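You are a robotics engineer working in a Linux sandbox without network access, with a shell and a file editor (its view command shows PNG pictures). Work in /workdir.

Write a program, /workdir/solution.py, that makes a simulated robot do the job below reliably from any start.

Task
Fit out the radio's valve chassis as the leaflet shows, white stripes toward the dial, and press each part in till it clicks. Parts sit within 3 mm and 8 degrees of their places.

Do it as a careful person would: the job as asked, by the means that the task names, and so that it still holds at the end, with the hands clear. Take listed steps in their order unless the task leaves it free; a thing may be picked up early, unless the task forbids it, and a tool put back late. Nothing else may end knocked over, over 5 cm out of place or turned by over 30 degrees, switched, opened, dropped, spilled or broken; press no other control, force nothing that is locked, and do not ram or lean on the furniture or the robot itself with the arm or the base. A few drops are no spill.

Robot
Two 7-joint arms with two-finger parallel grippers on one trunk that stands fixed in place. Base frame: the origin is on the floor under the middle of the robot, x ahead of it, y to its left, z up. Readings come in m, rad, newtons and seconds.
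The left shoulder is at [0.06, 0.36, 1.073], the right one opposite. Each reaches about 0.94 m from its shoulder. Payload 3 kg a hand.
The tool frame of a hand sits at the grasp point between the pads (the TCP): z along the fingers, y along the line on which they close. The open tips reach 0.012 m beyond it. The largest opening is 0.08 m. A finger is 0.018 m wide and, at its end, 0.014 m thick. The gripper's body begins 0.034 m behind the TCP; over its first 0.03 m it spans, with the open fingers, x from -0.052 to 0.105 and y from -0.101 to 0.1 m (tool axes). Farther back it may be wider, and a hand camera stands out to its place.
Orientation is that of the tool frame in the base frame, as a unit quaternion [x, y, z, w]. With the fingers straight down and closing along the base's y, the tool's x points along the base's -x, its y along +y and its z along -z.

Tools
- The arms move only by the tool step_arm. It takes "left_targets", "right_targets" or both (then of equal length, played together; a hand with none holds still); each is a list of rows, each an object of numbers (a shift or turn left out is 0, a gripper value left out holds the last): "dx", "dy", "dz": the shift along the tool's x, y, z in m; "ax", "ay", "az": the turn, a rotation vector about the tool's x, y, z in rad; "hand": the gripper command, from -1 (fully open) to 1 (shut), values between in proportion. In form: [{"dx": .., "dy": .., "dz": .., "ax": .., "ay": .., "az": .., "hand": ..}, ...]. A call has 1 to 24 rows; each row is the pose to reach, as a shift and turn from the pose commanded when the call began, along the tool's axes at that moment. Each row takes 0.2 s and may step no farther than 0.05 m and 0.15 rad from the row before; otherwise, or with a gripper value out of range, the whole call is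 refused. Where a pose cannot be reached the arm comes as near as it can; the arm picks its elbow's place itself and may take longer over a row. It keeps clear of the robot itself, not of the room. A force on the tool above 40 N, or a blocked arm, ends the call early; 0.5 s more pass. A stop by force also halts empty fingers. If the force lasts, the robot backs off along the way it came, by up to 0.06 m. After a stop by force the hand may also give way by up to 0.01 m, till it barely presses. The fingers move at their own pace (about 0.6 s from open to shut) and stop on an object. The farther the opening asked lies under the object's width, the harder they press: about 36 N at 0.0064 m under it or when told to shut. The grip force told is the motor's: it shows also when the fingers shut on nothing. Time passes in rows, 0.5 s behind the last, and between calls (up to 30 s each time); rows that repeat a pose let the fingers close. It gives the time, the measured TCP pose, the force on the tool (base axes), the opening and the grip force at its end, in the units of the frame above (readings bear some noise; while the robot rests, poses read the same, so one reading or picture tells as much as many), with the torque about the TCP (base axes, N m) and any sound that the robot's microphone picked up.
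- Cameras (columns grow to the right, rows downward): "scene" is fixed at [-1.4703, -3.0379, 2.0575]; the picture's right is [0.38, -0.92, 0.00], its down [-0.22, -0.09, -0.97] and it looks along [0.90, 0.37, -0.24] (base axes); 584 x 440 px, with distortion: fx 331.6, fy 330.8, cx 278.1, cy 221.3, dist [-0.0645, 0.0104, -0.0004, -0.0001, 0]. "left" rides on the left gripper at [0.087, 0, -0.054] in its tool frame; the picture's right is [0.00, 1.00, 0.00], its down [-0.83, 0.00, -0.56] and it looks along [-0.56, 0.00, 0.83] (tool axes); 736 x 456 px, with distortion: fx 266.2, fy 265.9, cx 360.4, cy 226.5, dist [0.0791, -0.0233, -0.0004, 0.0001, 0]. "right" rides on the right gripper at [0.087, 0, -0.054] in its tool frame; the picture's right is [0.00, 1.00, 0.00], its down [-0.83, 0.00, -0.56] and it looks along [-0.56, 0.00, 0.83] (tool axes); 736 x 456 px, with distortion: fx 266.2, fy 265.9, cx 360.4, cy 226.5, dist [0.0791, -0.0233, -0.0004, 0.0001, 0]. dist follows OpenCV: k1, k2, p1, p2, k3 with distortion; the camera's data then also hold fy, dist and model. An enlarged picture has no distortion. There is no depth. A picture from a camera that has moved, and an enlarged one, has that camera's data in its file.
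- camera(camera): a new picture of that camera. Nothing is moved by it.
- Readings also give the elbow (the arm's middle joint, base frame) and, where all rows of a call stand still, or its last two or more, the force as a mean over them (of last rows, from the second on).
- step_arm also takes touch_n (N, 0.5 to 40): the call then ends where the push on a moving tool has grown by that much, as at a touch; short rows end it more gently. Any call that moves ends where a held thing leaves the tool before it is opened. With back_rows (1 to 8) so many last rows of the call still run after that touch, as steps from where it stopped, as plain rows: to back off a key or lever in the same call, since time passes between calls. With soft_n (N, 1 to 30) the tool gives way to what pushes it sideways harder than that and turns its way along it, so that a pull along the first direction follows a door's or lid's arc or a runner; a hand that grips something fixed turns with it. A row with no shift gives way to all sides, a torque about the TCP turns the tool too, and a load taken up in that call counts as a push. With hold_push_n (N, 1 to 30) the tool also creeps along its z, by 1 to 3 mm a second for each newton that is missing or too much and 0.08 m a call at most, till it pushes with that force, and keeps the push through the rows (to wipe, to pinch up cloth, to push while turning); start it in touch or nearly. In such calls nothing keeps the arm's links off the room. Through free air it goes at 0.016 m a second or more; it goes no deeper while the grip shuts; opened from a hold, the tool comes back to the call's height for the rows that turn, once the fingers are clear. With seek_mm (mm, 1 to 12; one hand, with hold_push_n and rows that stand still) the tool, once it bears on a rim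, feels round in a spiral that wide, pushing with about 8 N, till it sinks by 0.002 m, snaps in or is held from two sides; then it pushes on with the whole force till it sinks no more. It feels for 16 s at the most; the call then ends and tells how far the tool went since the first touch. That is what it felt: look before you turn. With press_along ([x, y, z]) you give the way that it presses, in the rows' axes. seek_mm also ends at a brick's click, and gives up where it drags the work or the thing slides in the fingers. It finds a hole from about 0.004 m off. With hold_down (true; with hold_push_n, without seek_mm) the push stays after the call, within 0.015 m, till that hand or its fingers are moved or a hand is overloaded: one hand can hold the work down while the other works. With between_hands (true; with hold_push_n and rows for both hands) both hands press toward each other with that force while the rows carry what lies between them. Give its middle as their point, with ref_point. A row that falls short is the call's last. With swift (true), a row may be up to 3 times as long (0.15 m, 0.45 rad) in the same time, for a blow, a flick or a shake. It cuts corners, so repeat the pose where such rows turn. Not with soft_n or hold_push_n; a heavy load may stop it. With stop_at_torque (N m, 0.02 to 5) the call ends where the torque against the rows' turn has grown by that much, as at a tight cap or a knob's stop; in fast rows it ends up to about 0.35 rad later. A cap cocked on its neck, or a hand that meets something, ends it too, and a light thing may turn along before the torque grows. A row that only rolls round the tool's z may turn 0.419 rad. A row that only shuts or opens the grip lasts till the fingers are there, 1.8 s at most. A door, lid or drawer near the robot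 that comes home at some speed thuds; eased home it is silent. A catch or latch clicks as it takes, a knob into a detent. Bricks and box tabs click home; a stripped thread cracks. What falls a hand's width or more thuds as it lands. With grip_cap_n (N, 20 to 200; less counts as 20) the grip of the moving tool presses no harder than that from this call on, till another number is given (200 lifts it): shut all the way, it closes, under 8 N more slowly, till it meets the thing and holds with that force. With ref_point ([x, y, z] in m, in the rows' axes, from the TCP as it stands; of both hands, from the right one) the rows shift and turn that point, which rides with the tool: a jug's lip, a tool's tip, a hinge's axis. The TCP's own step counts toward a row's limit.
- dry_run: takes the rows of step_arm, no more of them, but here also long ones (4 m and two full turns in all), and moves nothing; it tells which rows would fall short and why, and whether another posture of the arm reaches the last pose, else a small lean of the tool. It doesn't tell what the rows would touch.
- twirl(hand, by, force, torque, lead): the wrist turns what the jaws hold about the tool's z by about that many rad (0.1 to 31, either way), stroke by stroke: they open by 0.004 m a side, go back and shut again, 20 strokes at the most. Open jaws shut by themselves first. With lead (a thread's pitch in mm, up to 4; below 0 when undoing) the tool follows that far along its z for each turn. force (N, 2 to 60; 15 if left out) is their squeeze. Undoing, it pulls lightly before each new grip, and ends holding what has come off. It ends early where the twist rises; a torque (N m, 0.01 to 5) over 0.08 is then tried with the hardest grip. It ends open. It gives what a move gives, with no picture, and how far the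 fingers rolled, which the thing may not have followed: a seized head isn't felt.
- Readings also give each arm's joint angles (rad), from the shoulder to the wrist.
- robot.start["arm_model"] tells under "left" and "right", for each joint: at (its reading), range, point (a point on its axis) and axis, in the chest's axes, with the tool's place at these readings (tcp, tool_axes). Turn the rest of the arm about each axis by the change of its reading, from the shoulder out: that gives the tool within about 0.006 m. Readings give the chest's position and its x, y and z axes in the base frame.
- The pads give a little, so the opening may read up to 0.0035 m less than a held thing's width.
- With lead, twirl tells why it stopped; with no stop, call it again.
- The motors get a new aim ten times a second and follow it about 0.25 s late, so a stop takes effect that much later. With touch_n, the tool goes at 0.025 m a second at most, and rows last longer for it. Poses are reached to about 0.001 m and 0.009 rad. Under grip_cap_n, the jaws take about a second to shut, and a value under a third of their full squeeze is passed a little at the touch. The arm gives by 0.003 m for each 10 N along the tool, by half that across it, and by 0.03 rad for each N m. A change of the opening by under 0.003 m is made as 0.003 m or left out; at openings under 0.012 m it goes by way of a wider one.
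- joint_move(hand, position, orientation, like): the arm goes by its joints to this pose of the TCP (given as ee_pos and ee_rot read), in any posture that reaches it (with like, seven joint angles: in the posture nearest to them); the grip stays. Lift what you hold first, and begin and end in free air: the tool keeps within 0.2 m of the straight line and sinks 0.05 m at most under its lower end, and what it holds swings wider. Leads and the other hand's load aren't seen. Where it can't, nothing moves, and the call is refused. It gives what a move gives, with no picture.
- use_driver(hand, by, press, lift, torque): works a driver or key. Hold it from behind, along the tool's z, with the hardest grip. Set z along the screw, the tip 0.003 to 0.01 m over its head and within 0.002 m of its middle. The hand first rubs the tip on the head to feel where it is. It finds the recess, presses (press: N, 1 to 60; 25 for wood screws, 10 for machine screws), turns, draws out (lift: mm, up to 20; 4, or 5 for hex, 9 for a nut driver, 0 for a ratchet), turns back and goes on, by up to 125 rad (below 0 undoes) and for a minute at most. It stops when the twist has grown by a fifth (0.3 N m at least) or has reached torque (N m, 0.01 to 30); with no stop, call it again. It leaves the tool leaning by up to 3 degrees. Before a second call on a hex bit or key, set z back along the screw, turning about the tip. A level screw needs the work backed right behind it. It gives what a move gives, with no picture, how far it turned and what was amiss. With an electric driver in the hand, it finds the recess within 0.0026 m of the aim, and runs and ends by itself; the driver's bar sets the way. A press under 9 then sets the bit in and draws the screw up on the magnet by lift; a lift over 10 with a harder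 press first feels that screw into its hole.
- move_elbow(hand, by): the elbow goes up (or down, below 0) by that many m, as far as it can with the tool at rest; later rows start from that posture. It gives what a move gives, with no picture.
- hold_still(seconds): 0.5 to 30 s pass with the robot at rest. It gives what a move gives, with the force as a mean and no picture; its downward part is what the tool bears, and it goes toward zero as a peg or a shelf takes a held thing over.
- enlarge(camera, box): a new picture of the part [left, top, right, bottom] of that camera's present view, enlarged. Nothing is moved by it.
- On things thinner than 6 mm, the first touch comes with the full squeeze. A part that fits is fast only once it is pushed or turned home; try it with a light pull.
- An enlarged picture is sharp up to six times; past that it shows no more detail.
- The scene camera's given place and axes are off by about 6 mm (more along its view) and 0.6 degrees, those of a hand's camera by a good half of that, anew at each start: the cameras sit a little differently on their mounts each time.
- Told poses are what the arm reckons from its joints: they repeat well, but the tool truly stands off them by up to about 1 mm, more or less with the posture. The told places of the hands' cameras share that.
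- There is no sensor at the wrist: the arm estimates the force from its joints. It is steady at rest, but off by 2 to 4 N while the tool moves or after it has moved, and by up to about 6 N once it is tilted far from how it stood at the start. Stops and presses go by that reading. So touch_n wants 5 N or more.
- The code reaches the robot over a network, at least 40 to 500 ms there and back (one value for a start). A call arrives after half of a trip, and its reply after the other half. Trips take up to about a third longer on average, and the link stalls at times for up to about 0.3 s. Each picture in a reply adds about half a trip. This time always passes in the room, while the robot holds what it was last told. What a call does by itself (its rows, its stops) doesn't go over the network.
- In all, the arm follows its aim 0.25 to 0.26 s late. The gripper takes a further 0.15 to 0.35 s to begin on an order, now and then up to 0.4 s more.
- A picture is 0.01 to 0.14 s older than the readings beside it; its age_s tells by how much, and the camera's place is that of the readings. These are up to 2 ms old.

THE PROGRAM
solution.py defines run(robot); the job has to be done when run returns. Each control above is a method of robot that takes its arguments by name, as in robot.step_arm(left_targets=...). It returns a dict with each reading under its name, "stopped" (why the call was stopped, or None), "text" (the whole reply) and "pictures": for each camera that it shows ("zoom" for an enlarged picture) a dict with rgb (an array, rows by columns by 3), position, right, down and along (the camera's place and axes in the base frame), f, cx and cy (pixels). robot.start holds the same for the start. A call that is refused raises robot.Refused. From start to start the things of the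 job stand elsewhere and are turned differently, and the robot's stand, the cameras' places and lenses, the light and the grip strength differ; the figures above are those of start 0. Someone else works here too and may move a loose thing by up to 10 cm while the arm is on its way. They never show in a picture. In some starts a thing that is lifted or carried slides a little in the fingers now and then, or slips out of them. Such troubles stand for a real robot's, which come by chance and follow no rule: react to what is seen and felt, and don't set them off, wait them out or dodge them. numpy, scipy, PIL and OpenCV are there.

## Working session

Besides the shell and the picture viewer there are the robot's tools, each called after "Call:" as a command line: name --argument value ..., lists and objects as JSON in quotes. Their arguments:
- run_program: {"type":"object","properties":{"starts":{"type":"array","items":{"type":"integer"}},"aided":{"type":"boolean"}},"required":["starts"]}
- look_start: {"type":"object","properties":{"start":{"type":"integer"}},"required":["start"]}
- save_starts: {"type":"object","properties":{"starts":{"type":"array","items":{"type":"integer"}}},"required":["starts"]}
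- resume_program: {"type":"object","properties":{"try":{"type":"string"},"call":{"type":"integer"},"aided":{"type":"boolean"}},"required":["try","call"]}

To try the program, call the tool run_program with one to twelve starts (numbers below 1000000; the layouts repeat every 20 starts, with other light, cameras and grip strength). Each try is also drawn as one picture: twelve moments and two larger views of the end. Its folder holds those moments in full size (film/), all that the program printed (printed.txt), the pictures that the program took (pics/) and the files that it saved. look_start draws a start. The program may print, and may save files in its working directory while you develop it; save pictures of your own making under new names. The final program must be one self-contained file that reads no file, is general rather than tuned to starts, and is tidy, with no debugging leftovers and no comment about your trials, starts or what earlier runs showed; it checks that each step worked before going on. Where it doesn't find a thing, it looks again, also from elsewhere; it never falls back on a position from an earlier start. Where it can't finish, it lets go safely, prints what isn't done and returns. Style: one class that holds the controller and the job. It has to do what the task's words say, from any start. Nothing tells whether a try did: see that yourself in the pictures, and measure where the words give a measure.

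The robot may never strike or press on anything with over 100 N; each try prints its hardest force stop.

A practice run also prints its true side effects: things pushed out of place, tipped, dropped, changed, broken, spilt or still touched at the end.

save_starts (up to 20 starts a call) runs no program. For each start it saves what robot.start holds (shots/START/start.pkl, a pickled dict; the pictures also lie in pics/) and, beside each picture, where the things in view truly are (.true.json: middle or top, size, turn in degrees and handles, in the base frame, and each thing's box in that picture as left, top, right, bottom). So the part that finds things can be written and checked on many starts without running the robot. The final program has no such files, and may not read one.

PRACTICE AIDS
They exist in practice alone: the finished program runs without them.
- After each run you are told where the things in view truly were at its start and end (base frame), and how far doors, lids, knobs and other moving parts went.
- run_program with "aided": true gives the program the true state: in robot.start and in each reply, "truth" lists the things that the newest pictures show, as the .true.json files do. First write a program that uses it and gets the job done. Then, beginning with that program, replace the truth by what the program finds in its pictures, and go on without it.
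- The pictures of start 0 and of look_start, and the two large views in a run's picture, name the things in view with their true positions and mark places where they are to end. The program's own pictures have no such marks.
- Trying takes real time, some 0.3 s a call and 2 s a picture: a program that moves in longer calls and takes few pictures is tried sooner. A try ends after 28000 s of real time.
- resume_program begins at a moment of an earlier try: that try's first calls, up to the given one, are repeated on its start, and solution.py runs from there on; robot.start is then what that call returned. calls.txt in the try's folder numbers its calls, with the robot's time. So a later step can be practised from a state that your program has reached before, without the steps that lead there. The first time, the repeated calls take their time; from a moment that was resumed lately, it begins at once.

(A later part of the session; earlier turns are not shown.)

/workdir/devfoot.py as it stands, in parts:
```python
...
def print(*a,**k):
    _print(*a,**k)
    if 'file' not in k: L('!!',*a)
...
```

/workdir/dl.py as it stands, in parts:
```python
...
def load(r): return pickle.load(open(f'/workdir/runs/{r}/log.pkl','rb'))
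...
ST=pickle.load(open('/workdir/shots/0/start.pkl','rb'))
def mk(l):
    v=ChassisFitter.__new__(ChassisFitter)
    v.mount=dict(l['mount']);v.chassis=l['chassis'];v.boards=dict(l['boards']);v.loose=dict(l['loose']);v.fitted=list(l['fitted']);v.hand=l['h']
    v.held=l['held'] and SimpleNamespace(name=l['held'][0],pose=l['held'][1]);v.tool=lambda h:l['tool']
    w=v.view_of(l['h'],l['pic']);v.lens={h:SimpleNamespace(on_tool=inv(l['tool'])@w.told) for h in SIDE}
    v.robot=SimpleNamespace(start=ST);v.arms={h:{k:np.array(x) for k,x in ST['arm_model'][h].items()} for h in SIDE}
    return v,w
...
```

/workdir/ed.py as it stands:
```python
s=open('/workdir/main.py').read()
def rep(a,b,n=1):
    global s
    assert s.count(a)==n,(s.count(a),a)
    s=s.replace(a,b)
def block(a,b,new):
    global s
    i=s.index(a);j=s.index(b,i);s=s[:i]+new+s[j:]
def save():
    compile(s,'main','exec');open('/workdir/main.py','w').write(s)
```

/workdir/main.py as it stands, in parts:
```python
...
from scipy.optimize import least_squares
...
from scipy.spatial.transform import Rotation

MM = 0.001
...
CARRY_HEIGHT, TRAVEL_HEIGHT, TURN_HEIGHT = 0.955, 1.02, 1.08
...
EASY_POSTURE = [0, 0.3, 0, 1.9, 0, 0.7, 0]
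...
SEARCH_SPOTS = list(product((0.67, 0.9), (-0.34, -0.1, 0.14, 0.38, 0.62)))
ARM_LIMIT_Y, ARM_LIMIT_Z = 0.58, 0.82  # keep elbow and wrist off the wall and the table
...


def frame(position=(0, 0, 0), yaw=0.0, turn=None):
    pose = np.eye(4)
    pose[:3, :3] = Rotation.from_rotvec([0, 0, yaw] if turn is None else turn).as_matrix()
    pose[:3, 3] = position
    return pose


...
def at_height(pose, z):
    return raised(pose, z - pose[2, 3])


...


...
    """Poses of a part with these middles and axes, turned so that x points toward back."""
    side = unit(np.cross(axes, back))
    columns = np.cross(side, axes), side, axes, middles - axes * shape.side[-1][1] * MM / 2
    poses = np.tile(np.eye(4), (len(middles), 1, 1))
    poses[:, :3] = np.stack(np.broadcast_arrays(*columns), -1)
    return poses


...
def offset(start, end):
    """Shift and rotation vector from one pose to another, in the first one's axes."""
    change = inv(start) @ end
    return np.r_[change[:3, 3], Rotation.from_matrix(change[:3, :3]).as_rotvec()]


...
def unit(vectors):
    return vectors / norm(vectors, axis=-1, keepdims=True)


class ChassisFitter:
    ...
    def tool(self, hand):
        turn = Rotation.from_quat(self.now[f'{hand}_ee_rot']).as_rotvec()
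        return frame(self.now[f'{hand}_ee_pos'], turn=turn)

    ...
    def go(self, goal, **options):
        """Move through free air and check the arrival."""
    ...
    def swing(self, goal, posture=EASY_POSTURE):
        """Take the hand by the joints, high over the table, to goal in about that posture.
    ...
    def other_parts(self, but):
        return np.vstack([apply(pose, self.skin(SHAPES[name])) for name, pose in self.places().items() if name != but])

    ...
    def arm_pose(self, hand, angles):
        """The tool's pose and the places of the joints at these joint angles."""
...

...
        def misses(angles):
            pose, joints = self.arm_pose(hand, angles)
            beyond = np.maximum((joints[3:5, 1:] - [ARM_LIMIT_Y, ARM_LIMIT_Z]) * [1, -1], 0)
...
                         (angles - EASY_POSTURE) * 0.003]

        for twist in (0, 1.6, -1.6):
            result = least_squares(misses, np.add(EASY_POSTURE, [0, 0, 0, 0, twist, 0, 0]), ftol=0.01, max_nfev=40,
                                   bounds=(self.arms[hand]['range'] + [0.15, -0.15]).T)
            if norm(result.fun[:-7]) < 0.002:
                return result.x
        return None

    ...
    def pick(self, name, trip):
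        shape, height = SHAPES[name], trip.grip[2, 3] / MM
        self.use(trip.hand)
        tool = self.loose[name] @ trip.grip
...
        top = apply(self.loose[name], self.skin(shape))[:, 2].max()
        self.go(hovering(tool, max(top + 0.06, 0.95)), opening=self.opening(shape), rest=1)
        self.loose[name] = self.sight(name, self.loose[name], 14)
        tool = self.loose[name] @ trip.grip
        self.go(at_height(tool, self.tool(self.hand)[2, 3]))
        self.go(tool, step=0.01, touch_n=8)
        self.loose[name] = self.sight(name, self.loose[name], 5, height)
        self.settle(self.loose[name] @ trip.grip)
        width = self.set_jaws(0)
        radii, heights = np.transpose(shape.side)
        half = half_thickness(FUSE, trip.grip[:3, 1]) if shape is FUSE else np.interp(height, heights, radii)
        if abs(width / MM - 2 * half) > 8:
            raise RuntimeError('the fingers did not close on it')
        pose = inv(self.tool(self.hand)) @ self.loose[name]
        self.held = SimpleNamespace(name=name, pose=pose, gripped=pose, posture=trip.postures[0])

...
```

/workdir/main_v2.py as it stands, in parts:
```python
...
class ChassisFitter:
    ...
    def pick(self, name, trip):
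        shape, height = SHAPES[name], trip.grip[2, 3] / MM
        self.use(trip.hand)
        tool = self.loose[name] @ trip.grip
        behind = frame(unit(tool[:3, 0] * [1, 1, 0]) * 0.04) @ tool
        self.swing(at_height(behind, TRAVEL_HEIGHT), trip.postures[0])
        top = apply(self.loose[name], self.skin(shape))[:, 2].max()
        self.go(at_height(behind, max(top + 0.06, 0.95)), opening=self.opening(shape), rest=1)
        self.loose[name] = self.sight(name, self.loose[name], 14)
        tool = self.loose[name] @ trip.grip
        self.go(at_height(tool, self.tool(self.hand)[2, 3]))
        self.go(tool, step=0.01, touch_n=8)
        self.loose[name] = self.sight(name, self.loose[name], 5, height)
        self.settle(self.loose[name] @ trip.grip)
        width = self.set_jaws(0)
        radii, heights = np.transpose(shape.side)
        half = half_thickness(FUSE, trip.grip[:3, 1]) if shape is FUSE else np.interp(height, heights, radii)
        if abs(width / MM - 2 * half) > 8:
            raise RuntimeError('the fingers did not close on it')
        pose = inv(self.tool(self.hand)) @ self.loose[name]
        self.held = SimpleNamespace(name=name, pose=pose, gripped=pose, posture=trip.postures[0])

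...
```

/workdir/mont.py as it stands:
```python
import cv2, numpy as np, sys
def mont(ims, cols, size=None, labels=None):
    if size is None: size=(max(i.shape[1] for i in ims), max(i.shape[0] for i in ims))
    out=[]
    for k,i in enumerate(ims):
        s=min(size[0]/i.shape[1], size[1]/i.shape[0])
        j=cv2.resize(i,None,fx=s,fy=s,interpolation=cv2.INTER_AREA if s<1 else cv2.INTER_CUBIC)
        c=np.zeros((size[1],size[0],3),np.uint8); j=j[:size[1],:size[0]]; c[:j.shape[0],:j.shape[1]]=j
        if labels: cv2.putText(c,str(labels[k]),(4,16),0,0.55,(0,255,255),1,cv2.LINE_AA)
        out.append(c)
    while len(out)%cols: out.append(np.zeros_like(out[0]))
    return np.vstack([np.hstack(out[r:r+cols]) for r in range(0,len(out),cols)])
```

```bash
cd /workdir
cp main.py main_v2.py; python - <<'E'
from ed import *
# hover pose: backed off against the way that the fingers point
rep("def poses_along(",'''def hovering(tool, z):
    """The pose at height z from which a grip is approached, with the part in the camera's view."""
    return at_height(frame(-0.08 * tool[:3, 2]) @ tool, z)


def poses_along(''')
rep("""        behind = frame(unit(tool[:3, 0] * [1, 1, 0]) * 0.04) @ tool
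        self.swing(at_height(behind, TRAVEL_HEIGHT), trip.postures[0])
""","""        self.swing(hovering(tool, TRAVEL_HEIGHT), trip.postures[2])
""")
rep("self.go(at_height(behind, max(top + 0.06, 0.95)),","self.go(hovering(tool, max(top + 0.06, 0.95)),")
block("    def posture(","        for twist in",'''    def posture(self, hand, tool, points):
        """Joint angles, well within their ranges, that give a tool pose and keep the forearm off
        the points; None if there are none."""
        def misses(angles):
            pose, joints = self.arm_pose(hand, angles)
            beyond = np.maximum((joints[3:5, 1:] - [ARM_LIMIT_Y, ARM_LIMIT_Z]) * [1, -1], 0)
            forearm = np.vstack([np.linspace(joints[3], joints[4], 10), joints[6]])
            crowding = max(FOREARM_RADIUS - cdist(forearm, points).min(), 0)
            return np.r_[offset(pose, tool) * [1, 1, 1, 0.3, 0.3, 0.3], beyond.ravel() * 0.2, crowding * 0.4,
                         (angles - EASY_POSTURE) * 0.003]

''')
rep("from scipy.spatial.transform import Rotation\n","from scipy.spatial.distance import cdist\nfrom scipy.spatial.transform import Rotation\n")
rep("# keep elbow and wrist off the wall and the table\n","# keep elbow and wrist off the wall and the table\nFOREARM_RADIUS = 0.09\n")
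save()
E
python - <<'E'
from dl import *
print(np.round(ST['arm_model']['right']['range'],2).tolist())
import re
# forearm distance to parts in poses that were really taken
for r in ['017_start16','017_start6','017_start17','023_start8']:
    L=load(r);o=[]
    for i,l in enumerate(L):
        if l['tag'].startswith('sight') and l['tool'][2,3]<.93:
            v,_=mk(l);n=l['tag'][6:];P=v.other_parts(n);main.FOREARM_RADIUS=0
            q=v.posture(l['h'],l['tool'],P)
            if q is None: o.append((i,n[:3],None));continue
            J=v.arm_pose(l['h'],q)[1];d=cdist(np.vstack([np.linspace(J[3],J[4],10),J[6]]),P).min()
            if d<.14: o.append((i,n[:3],int(d*1000)))
    print(r,o)
E
```

```text
[[-2.86, 2.86], [-1.73, 1.73], [-2.86, 2.86], [0.1, 3.04], [-2.86, 2.86], [-0.58, 3.12], [-3.65, 2.08]]
017_start16 [(11, 'ora', 113), (15, 'gre', 99), (17, 'gre', 102), (19, 'bac', 84), (21, 'bac', 119), (23, 'bac', 123), (26, 'bac', 82), (28, 'fro', 113), (30, 'fro', 118), (32, 'fro', 128), (35, 'fro', 81), (37, 'blu', 109), (41, 'rou', 65), (46, 'rou', 100), (48, 'tal', 105), (52, 'tal', 106), (58, 'fus', 124), (60, 'gre', 97), (62, 'gre', 139), (66, 'red', 99), (70, 'gol', 86)]
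017_start6 [(11, 'ora', 112), (15, 'gre', 106), (17, 'gre', 101), (19, 'bac', 68), (21, 'bac', 108), (23, 'bac', 109), (26, 'bac', 82), (28, 'fro', 115), (30, 'fro', 116), (32, 'fro', 127), (35, 'fro', 82), (37, 'blu', 127), (41, 'rou', 69), (43, 'rou', 97), (45, 'tal', 105), (47, 'tal', 104), (53, 'gre', 96), (55, 'gre', 139), (59, 'red', 98), (63, 'gol', 85)]
017_start17 [(11, 'ora', 114), (15, 'gre', 127), (17, 'gre', 115), (19, 'gre', 114), (21, 'gre', 135), (23, 'bac', 79), (25, 'bac', 115), (27, 'bac', 123), (30, 'bac', 82), (32, 'fro', 114), (34, 'fro', 117), (36, 'fro', 129), (39, 'fro', 82), (41, 'blu', 126), (45, 'rou', 69), (48, 'rou', 95), (50, 'tal', 106), (53, 'tal', 104), (57, 'fus', 118), (59, 'gre', 97), (61, 'gre', 139), (65, 'red', 100), (69, 'gol', 85)]
023_start8 [(11, 'ora', 114), (15, 'gre', 126), (18, 'gre', 117), (20, 'gre', 116), (22, 'gre', 136), (24, 'bac', 66), (34, 'bac', 65), (36, 'bac', 117), (38, 'bac', 109), (41, 'bac', 82), (43, 'fro', 113), (59, 'fro', 127), (61, 'fro', 127), (71, 'fro', 120), (74, 'fro', 82)]
```

```bash
cd /workdir && wc -l main.py main_v2.py && sed -n 1,420p main.py
```

```text
  1214 main.py
  1205 main_v2.py
  2419 total
"""Fit out the radio's valve chassis as its leaflet shows.

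All things are found with the hand cameras. The socket holes give the chassis and
calibrate the cameras; parts are found by fitting their outlines to edges. Above its
socket a part is measured again as it sits in the fingers, in one picture with the holes.

Poses are 4x4 matrices in metres. The measures of things are listed in millimetres, in
frames with x away from the robot, y to its left and z up; a part's frame lies under
its base, with the stripe toward -x.
"""
from itertools import product
from types import SimpleNamespace

import cv2
import numpy as np
from numpy.linalg import inv, norm
from scipy.optimize import least_squares
from scipy.spatial.distance import cdist
from scipy.spatial.transform import Rotation

MM = 0.001
DEG = np.pi / 180
UP = np.array([0.0, 0.0, 1.0])
SIDE = {'left': 1, 'right': -1}

# Heights above the floor.
TABLE, PLATE, RACK, DECK, SOCKET_TOP = 0.740, 0.752, 0.772, 0.785, 0.804
CARRY_HEIGHT, TRAVEL_HEIGHT, TURN_HEIGHT = 0.955, 1.02, 1.08

# The leaflet: the parts in the order of its steps, with their sockets on the chassis.
SOCKETS = {
    'orange': (42, 136), 'green': (-42, 136),
    'back can': (42, 136), 'front can': (-42, 136),
    'blue': (42, -68), 'round': (42, 0), 'tall': (42, 68),
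    'fuse': (-42, -136), 'grey': (-42, -68), 'red': (-42, 0), 'gold': (-42, 68),
}
COVERED = {'back can': 'orange', 'front can': 'green'}
# Each part's place on its board: board, x, y, turn in degrees.
STORES = {
    'orange': ('coils', -73, 66, -20), 'green': ('coils', -73, -66, 25),
    'back can': ('coils', 74, 40, 0), 'front can': ('coils', 74, -40, 0),
    'blue': ('coils', 0, 66, 15), 'fuse': ('coils', -73, 0, 0),
    'round': ('valves', 0, 0, -15), 'tall': ('valves', 0, 66, 30),
    'grey': ('valves', -73, 0, 10), 'red': ('valves', -73, 66, 20),
    'gold': ('valves', -73, -66, -25),
}

# Shapes: (radius, height) along the side, rims that show as edges, pins, grip heights.
PIN_LENGTH, PIN_RADIUS, POCKET_RADIUS = 16, 1.46, 11.5
FOUR_PINS = [(-9.75, 0), (0, 8), (0, -8), (6.5, 0)]
BASE = [(15.82, 0), (15.82, 23.5), (15.1, 24)]
COIL = SimpleNamespace(
    side=BASE + [(14.5, 24.1), (14.5, 27), (15.65, 27.1), (15.65, 61), (14.5, 61.1), (14.5, 66)],
    rims=[(13.8, 66)], pins=FOUR_PINS, grips=(45, 48, 53))
CAN = SimpleNamespace(
    side=[(26.22, 0), (26.22, 89), (24.1, 92)],
    rims=[(26.22, 0), (26.22, 89), (24.1, 92)], pins=[], grips=(69, 73, 78))
FUSE = SimpleNamespace(
    side=[(16.9, 0), (16.9, 32)], half=np.array([8, 16.9, 16]), rounding=2.8,
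    pins=[(0, 8.5), (0, -8.5)], grips=(21, 23))
POCKET = SimpleNamespace(pins=[])
SHAPES = {
    'orange': COIL, 'green': COIL, 'back can': CAN, 'front can': CAN, 'fuse': FUSE,
    'blue': SimpleNamespace(
        side=[(15.82, 0), (15.82, 23), (17.42, 24), (17.42, 82), (15.75, 86.7)],
        rims=[(17.3, 23.9), (15.75, 86.7)], pins=FOUR_PINS, grips=(60, 65, 70)),
    'round': SimpleNamespace(
        side=BASE + [(20.5, 46), (22.7, 60), (19.8, 72), (12, 81), (4, 84)],
        rims=[], pins=FOUR_PINS, grips=(60,)),
    'tall': SimpleNamespace(
        side=BASE + [(21.8, 57), (21.8, 62), (14.5, 88), (14.5, 101), (4, 108)],
        rims=[], pins=FOUR_PINS, grips=(60, 92)),
    'grey': SimpleNamespace(
        side=BASE + [(19.4, 45), (19.4, 52), (14.5, 70), (14.5, 81), (4, 88)],
        rims=[(15.2, 24)], pins=FOUR_PINS, grips=(49, 75)),
    'red': SimpleNamespace(
        side=BASE + [(16.8, 37), (16.8, 52), (12.1, 66), (4, 72)],
        rims=[(15.2, 24)], pins=FOUR_PINS, grips=(45, 49)),
    'gold': SimpleNamespace(
        side=BASE + [(17.9, 41), (17.9, 60), (13.2, 74), (4, 82)],
        rims=[(15.2, 24)], pins=FOUR_PINS, grips=(51, 56)),
}
BODY, STRIPE, PINS, WHOLE = 1, 2, 4, 7  # features of an outline
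# How far a guessed pose may be off, along (mm) and about (rad) the part's axes.
STANDING = (2, 2, 0.02, 1e-4, 1e-4, 0.05)
HELD = (2, 2, 2, 0.03, 0.03, 0.05)
HELD_SQUARELY = (1, 1, 3, 0.006, 0.004, 0.05)
LYING = (5, 5, 5, 0.1, 0.1, 0.1)

# Boxes round the gripper in the tool frame, and round one finger from its pad outward.
PALM_BOXES = MM * np.array([
    ((-20, -102, -60), (20, 102, -34)), ((-27, -102, -120), (27, 102, -60)), ((-53, -19, -88), (-27, 19, -44)),
    ((74, -19, -88), (112, 19, -47)), ((27, -8, -102), (80, 8, -68)), ((-46, -46, -230), (46, 90, -100))])
FINGER_BOXES = MM * np.array([
    ((-10, 0, -9), (10, 15, 12)), ((-11, 6, -20), (11, 22, -9)), ((-12, 8, -36), (12, 27, -20))])
EASY_POSTURE = [0, 0.3, 0, 1.9, 0, 0.7, 0]
# Views of the chassis: back and across from its middle, height, yaw and tilt in degrees.
CALIBRATION_VIEWS = [(0.12, 0.1, 1.02, -25, 0), (0.15, -0.04, 0.99, 20, 0), (0.16, 0.04, 0.93, -8, 20),
                     (0.13, 0.17, 0.96, -45, 10), (0.17, 0, 1.05, 0, 0), (0.12, 0.05, 1.0, -15, 5)]
OVERVIEWS = [(0.12, 0, 0), (0.02, 0.08, -45), (0.02, -0.08, 45)]
SEARCH_SPOTS = list(product((0.67, 0.9), (-0.34, -0.1, 0.14, 0.38, 0.62)))
ARM_LIMIT_Y, ARM_LIMIT_Z = 0.58, 0.82  # keep elbow and wrist off the wall and the table
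FOREARM_RADIUS = 0.09


def frame(position=(0, 0, 0), yaw=0.0, turn=None):
    pose = np.eye(4)
    pose[:3, :3] = Rotation.from_rotvec([0, 0, yaw] if turn is None else turn).as_matrix()
    pose[:3, 3] = position
    return pose


def hand_pose(position, yaw, tilt):
    """Fingers down, heading along yaw and tipped forward by tilt."""
    return frame(position, yaw) @ frame(turn=[0, np.pi - tilt, 0])


def raised(pose, by):
    return frame(UP * by) @ pose


def at_height(pose, z):
    return raised(pose, z - pose[2, 3])


def hovering(tool, z):
    """The pose at height z from which a grip is approached, with the part in the camera's view."""
    return at_height(frame(-0.08 * tool[:3, 2]) @ tool, z)


def poses_along(shape, middles, axes, back=(0.001, 0, -1)):
    """Poses of a part with these middles and axes, turned so that x points toward back."""
    side = unit(np.cross(axes, back))
    columns = np.cross(side, axes), side, axes, middles - axes * shape.side[-1][1] * MM / 2
    poses = np.tile(np.eye(4), (len(middles), 1, 1))
    poses[:, :3] = np.stack(np.broadcast_arrays(*columns), -1)
    return poses


def middle_of(shape, pose):
    return apply(pose, UP * shape.side[-1][1] * MM / 2)


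def half_thickness(shape, direction):
    """Half the size (mm) of a part along one of its own directions, across its axis."""
    return FUSE.half @ np.abs(direction) if shape is FUSE else max(shape.side)[0]


def upward_axis(pose):
    """The one of a pose's own axes, with its sign, that points most nearly up."""
    return (np.arange(3) == abs(pose[2, :3]).argmax()) * np.sign(pose[2, :3])


def resting_slack(pose, shift, turn):
    """The slack of a part that can only slide and turn on what it lies on."""
    upward = upward_axis(pose) != 0
    return np.r_[np.where(upward, 0.3, shift), np.where(upward, turn, 0.005)]


def stands(pose):
    return pose[2, 2] > 0.97


def fallen_features(shape, pose):
    """What can be counted on to show when a part's turn about its own axis is not known."""
    return WHOLE if shape is FUSE and not stands(pose) else BODY


def apply(pose, points):
    """Points moved by one pose, or by each of a stack of poses."""
    if pose.ndim == 3:
        return points @ pose[:, :3, :3].transpose(0, 2, 1) + pose[:, None, :3, 3]
    return np.asarray(points) @ pose[:3, :3].T + pose[:3, 3]


def offset(start, end):
    """Shift and rotation vector from one pose to another, in the first one's axes."""
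    change = inv(start) @ end
    return np.r_[change[:3, 3], Rotation.from_matrix(change[:3, :3]).as_rotvec()]


def near(first, second, distance, angle):
    change = offset(first, second)
    return norm(change[:3]) < distance and norm(change[3:]) < angle


def yaw_of(pose):
    return np.arctan2(pose[1, 0] - pose[0, 1], pose[0, 0] + pose[1, 1])


def unit(vectors):
    return vectors / norm(vectors, axis=-1, keepdims=True)


class ChassisFitter:
    """Controller and job. A step that goes wrong raises RuntimeError and is tried anew."""

    def __init__(self, robot):
        self.robot = robot
        self.now = robot.start
        self.lens = {}
        for hand in SIDE:
            view = self.view_of(hand, robot.start['pictures'][hand])
            self.lens[hand] = SimpleNamespace(
                on_tool=inv(self.tool(hand)) @ view.told, f=view.f, centre=view.centre,
                size=np.array(view.rgb.shape[1::-1]))
        self.arms = {hand: {key: np.array(value) for key, value in robot.start['arm_model'][hand].items()}
                     for hand in SIDE}
        self.mount = {hand: np.zeros(6) for hand in SIDE}
        self.chassis = frame((0.78, 0.12, SOCKET_TOP))
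        self.boards = {}
        self.loose = {}
        self.fitted = []
        self.unsure = set()
        self.hand = None
        self.held = None
        self.clicked = set()

    # ---- Moving

    def tool(self, hand):
        turn = Rotation.from_quat(self.now[f'{hand}_ee_rot']).as_rotvec()
        return frame(self.now[f'{hand}_ee_pos'], turn=turn)

    def call(self, control, **arguments):
        self.now = getattr(self.robot, control)(**arguments)
        if self.held and 'heard: snap' in self.now['text']:
            self.clicked.add(self.held.name)
        return self.now['stopped']

    def move(self, goal, step=0.035, opening=None, rest=0, **options):
        """Take the working hand straight to goal. Returns why it was stopped, if it was."""
        for _ in range(8):
            way = offset(self.tool(self.hand), goal)
            count = int(max(norm(way[:3]) / step, norm(way[3:]) / 0.12)) + 1
            taken = min(count, 24 - rest)
            rows = [dict(zip(('dx', 'dy', 'dz', 'ax', 'ay', 'az'), map(float, way * i / count)))
                    for i in [*range(1, taken + 1), *[taken] * rest]]
            if opening is not None:
                rows = [dict(row, hand=float(1 - opening / 0.04)) for row in rows]
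            stopped = self.call('step_arm', **{f'{self.hand}_targets': rows}, **options)
            if stopped or taken == count:
                break
        return stopped

    def go(self, goal, **options):
        """Move through free air and check the arrival."""
        for _ in range(2):
            stopped = self.move(goal, **options)
            self.check_grip()
            if near(self.tool(self.hand), goal, 0.006, 0.05):
                return
        raise RuntimeError(f'the hand did not get there ({stopped or "out of reach"})')

    def settle(self, goal):
        for _ in range(3):
            self.move(goal, step=0.012, rest=1)
            if near(self.tool(self.hand), goal, 0.0004, 0.005):
                break

    def set_jaws(self, opening):
        self.move(self.tool(self.hand), opening=opening, rest=4)
        return self.now[f'{self.hand}_width']

    def rise(self, height=TRAVEL_HEIGHT):
        pose = self.tool(self.hand)
        if pose[2, 3] < height - 0.005:
            self.move(at_height(pose, height))

    def move_joints(self, goal, posture):
        try:
            self.call('joint_move', hand=self.hand, position=goal[:3, 3].tolist(), like=list(map(float, posture)),
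                      orientation=Rotation.from_matrix(goal[:3, :3]).as_quat().tolist())
        except self.robot.Refused:
            return False
        return True

    def swing(self, goal, posture=EASY_POSTURE):
        """Take the hand by the joints, high over the table, to goal in about that posture.
        A way that is too long for one move is made in stages."""
        self.rise(TURN_HEIGHT if self.held else TRAVEL_HEIGHT)
        if self.move_joints(goal, posture):
            return
        places = np.linspace(self.tool(self.hand)[:3, 3], goal[:3, 3], 7)
        for place, angles in zip(places[1:-1], np.linspace(self.now[f'{self.hand}_joint angles'], posture, 7)[1:]):
            stage = self.arm_pose(self.hand, angles)[0]
            stage[:3, 3] = place
            self.move_joints(stage, angles)
        if not self.move_joints(goal, posture):
            self.move(goal)

    def park(self):
        if self.hand:
            self.swing(hand_pose((0.5, 0.4 * SIDE[self.hand], 1.05), 0, 0))
        self.hand = None

    def use(self, hand):
        """One hand works at a time; the other waits at its own side."""
        if hand != self.hand:
            self.park()
            self.hand = hand

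    # ---- Pictures

    @staticmethod
    def view_of(hand, picture):
        axes = np.c_[picture['right'], picture['down'], picture['along']]
        return SimpleNamespace(
            hand=hand, told=frame(picture['position'], turn=Rotation.from_matrix(axes).as_rotvec()),
            f=picture['f'], centre=np.array([picture['cx'], picture['cy']]),
            rgb=np.asarray(picture['rgb'], np.float32), blurred={}, depth=None)

    def look(self, points, margin):
        """An enlarged picture of the points, with margin metres to spare round them."""
        lens = self.lens[self.hand]
        local = apply(inv(self.tool(self.hand) @ lens.on_tool), np.atleast_2d(points))
        depth = np.maximum(local[:, 2:], 0.03)
        pixels, spare = local[:, :2] / depth * lens.f + lens.centre, margin / depth * lens.f
        low = np.clip((pixels - spare).min(0), 0, lens.size)
        high = np.clip((pixels + spare).max(0), 0, lens.size)
        half = np.clip(((high - low) / lens.size).max(), 0.2, 0.99) * lens.size / 2
        middle = np.clip((low + high) / 2, half, lens.size - half)
        box = [int(value) for value in np.r_[middle - half, middle + half]]
        reply = self.robot.enlarge(camera=self.hand, box=box)
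        return self.view_of(self.hand, reply['pictures']['zoom'])

    def eye(self, view, mount=None):
        mount = self.mount[view.hand] if mount is None else mount
        return view.told @ frame(mount[:3], turn=mount[3:])

    def project(self, view, points, mount=None):
        local = apply(inv(self.eye(view, mount)), points)
        return local[..., :2] / np.maximum(local[..., 2:], MM) * view.f + view.centre

    def sample(self, view, points, blur=0.8):
        """Colours at a two-dimensional array of points; NaN where the picture does not show them."""
        blur = round(blur, 1)
        if blur not in view.blurred:
            view.blurred[blur] = cv2.GaussianBlur(view.rgb, (0, 0), blur)
        pixels = np.clip(self.project(view, points), -9, 9999).astype(np.float32)
        colours = cv2.remap(view.blurred[blur], pixels, None, cv2.INTER_LINEAR, borderValue=(np.nan,) * 3)
        if view.depth is not None:
            eye = self.eye(view)
            colours[(points - eye[:3, 3]) @ eye[:3, 2] > cv2.remap(view.depth, pixels, None, cv2.INTER_NEAREST)] = np.nan
        return colours

    def cover(self, view, name):
        """Note in a picture how far off the other parts are, to leave out what they hide."""
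        view.depth = np.full(view.rgb.shape[:2], 9, np.float32)
        points = self.other_parts(name)
        depths = apply(inv(self.eye(view)), points)[:, 2]
        for depth, pixel in sorted(zip(depths, self.project(view, points).astype(int).tolist()), reverse=True):
            if depth > 0.01:
                cv2.circle(view.depth, pixel, int(0.005 * view.f / depth), depth - 0.005, -1)
        return view

    def plan_view(self, view, pose, half, step):
        """The picture as seen from above on the plane of pose, and each pixel's point."""
        x, y = (np.arange(-extent, extent + step / 2, step) for extent in half)
        points = apply(pose, np.stack(np.meshgrid(x, y, [0], indexing='ij'), -1)[:, :, 0] * MM)
        return self.sample(view, points), points

    # ---- Finding the chassis and the boards

    def open_sockets(self):
        return [name for name in SOCKETS if name not in self.fitted and SHAPES[name].pins]

    def hole_maps(self, view, pose, half, scale):
        """How well a socket hole fits at each spot: a disc darker or yellower than its ground."""
        image, points = self.plan_view(view, pose, half, 1 / scale)
        seen, image = np.isfinite(image[..., 0]), np.nan_to_num(image)
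        lack = np.log(cv2.medianBlur(image.astype(np.uint8), 14 * scale + 1) + 6.0) - np.log(image + 6)
        hole = np.clip(np.maximum(lack[..., 2], 1.5 * (lack[..., 2] - lack[..., 0])) * 5 - 0.6, 0, 1) * seen
        radius = np.hypot(*np.mgrid[-5 * scale:5 * scale + 1, -5 * scale:5 * scale + 1]) / scale
        disc, halo = radius < 2.8, abs(radius - 4.2) < 0.5
        return cv2.filter2D(hole, -1, disc / disc.sum() - halo / halo.sum()), hole, points

    def search_chassis(self, view, guess):
        """The rough pose, well away from guess if need be, that explains most open sockets."""
        best = (-np.inf, guess)
        for turn in range(-24, 25, 3):
            pose = guess @ frame(yaw=turn * DEG)
            match, _, points = self.hole_maps(view, pose, (190, 285), 1)
            total = -norm(points - guess[:3, 3], axis=-1)
            for name in self.open_sockets():
                pins = np.round(np.add(SHAPES[name].pins, SOCKETS[name])).astype(int)
                socket = np.min([np.roll(match, -pin, (0, 1)) for pin in pins], 0)
                total += (cv2.dilate(socket, np.ones((7, 7))) + 0.2 * socket) * (len(pins) / 4) ** 2
            total, points = total[60:-60, 155:-155], points[60:-60, 155:-155]
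            if total.max() > best[0]:
                best = (total.max(), frame(points.reshape(-1, 3)[total.argmax()], yaw_of(pose)))
        return best[1]

    def find_holes(self, view, chassis, slack):
        """Holes within slack mm of where chassis puts them: model points, pixels, sockets."""
        found, scale, half = [], 4, 24
        patch = np.hypot(*np.mgrid[-17:18, -17:18]) < 17
        for name in self.open_sockets():
            socket = np.r_[SOCKETS[name], 0] * MM
            match, hole, points = self.hole_maps(view, chassis @ frame(socket), (half, half), scale)
            spots, n = np.round(np.add(SHAPES[name].pins, half) * scale).astype(int), slack * scale
            total = sum(match[i - n:i + n + 1, j - n:j + n + 1] for i, j in spots)
            spots += np.array(np.unravel_index(total.argmax(), total.shape)) - n
            for pin, (i, j) in zip(SHAPES[name].pins, spots):
                if match[i - 2:i + 3, j - 2:j + 3].max() > 0.6:
                    window = np.s_[i - 17:i + 18, j - 17:j + 18]
                    weight = (hole[window] * patch)[..., None]
                    middle = (points[window] * weight).sum((0, 1)) / weight.sum()
                    found.append((socket + np.r_[pin, 0] * MM, self.project(view, middle), name))
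        return [np.array(column) for column in zip(*found)] or [np.zeros((0, 3)), np.zeros((0, 2)), np.array([])]

    def fit_chassis(self, view, guess, socket=None):
        """The chassis by the holes in view, most exact at socket; None if they do not fit."""
        model, pixels, owners = self.find_holes(view, guess, 8)
        if len(model) < min(4, len(SHAPES[socket].pins) or 4 if socket else 4):
            return None
        weight = np.array([1 if owner == socket else 0.3 for owner in owners])[:, None]

        def pose(x):
            return frame((*guess[:2, 3] + x[:2], SOCKET_TOP + x[2]), yaw_of(guess) + x[3])
```

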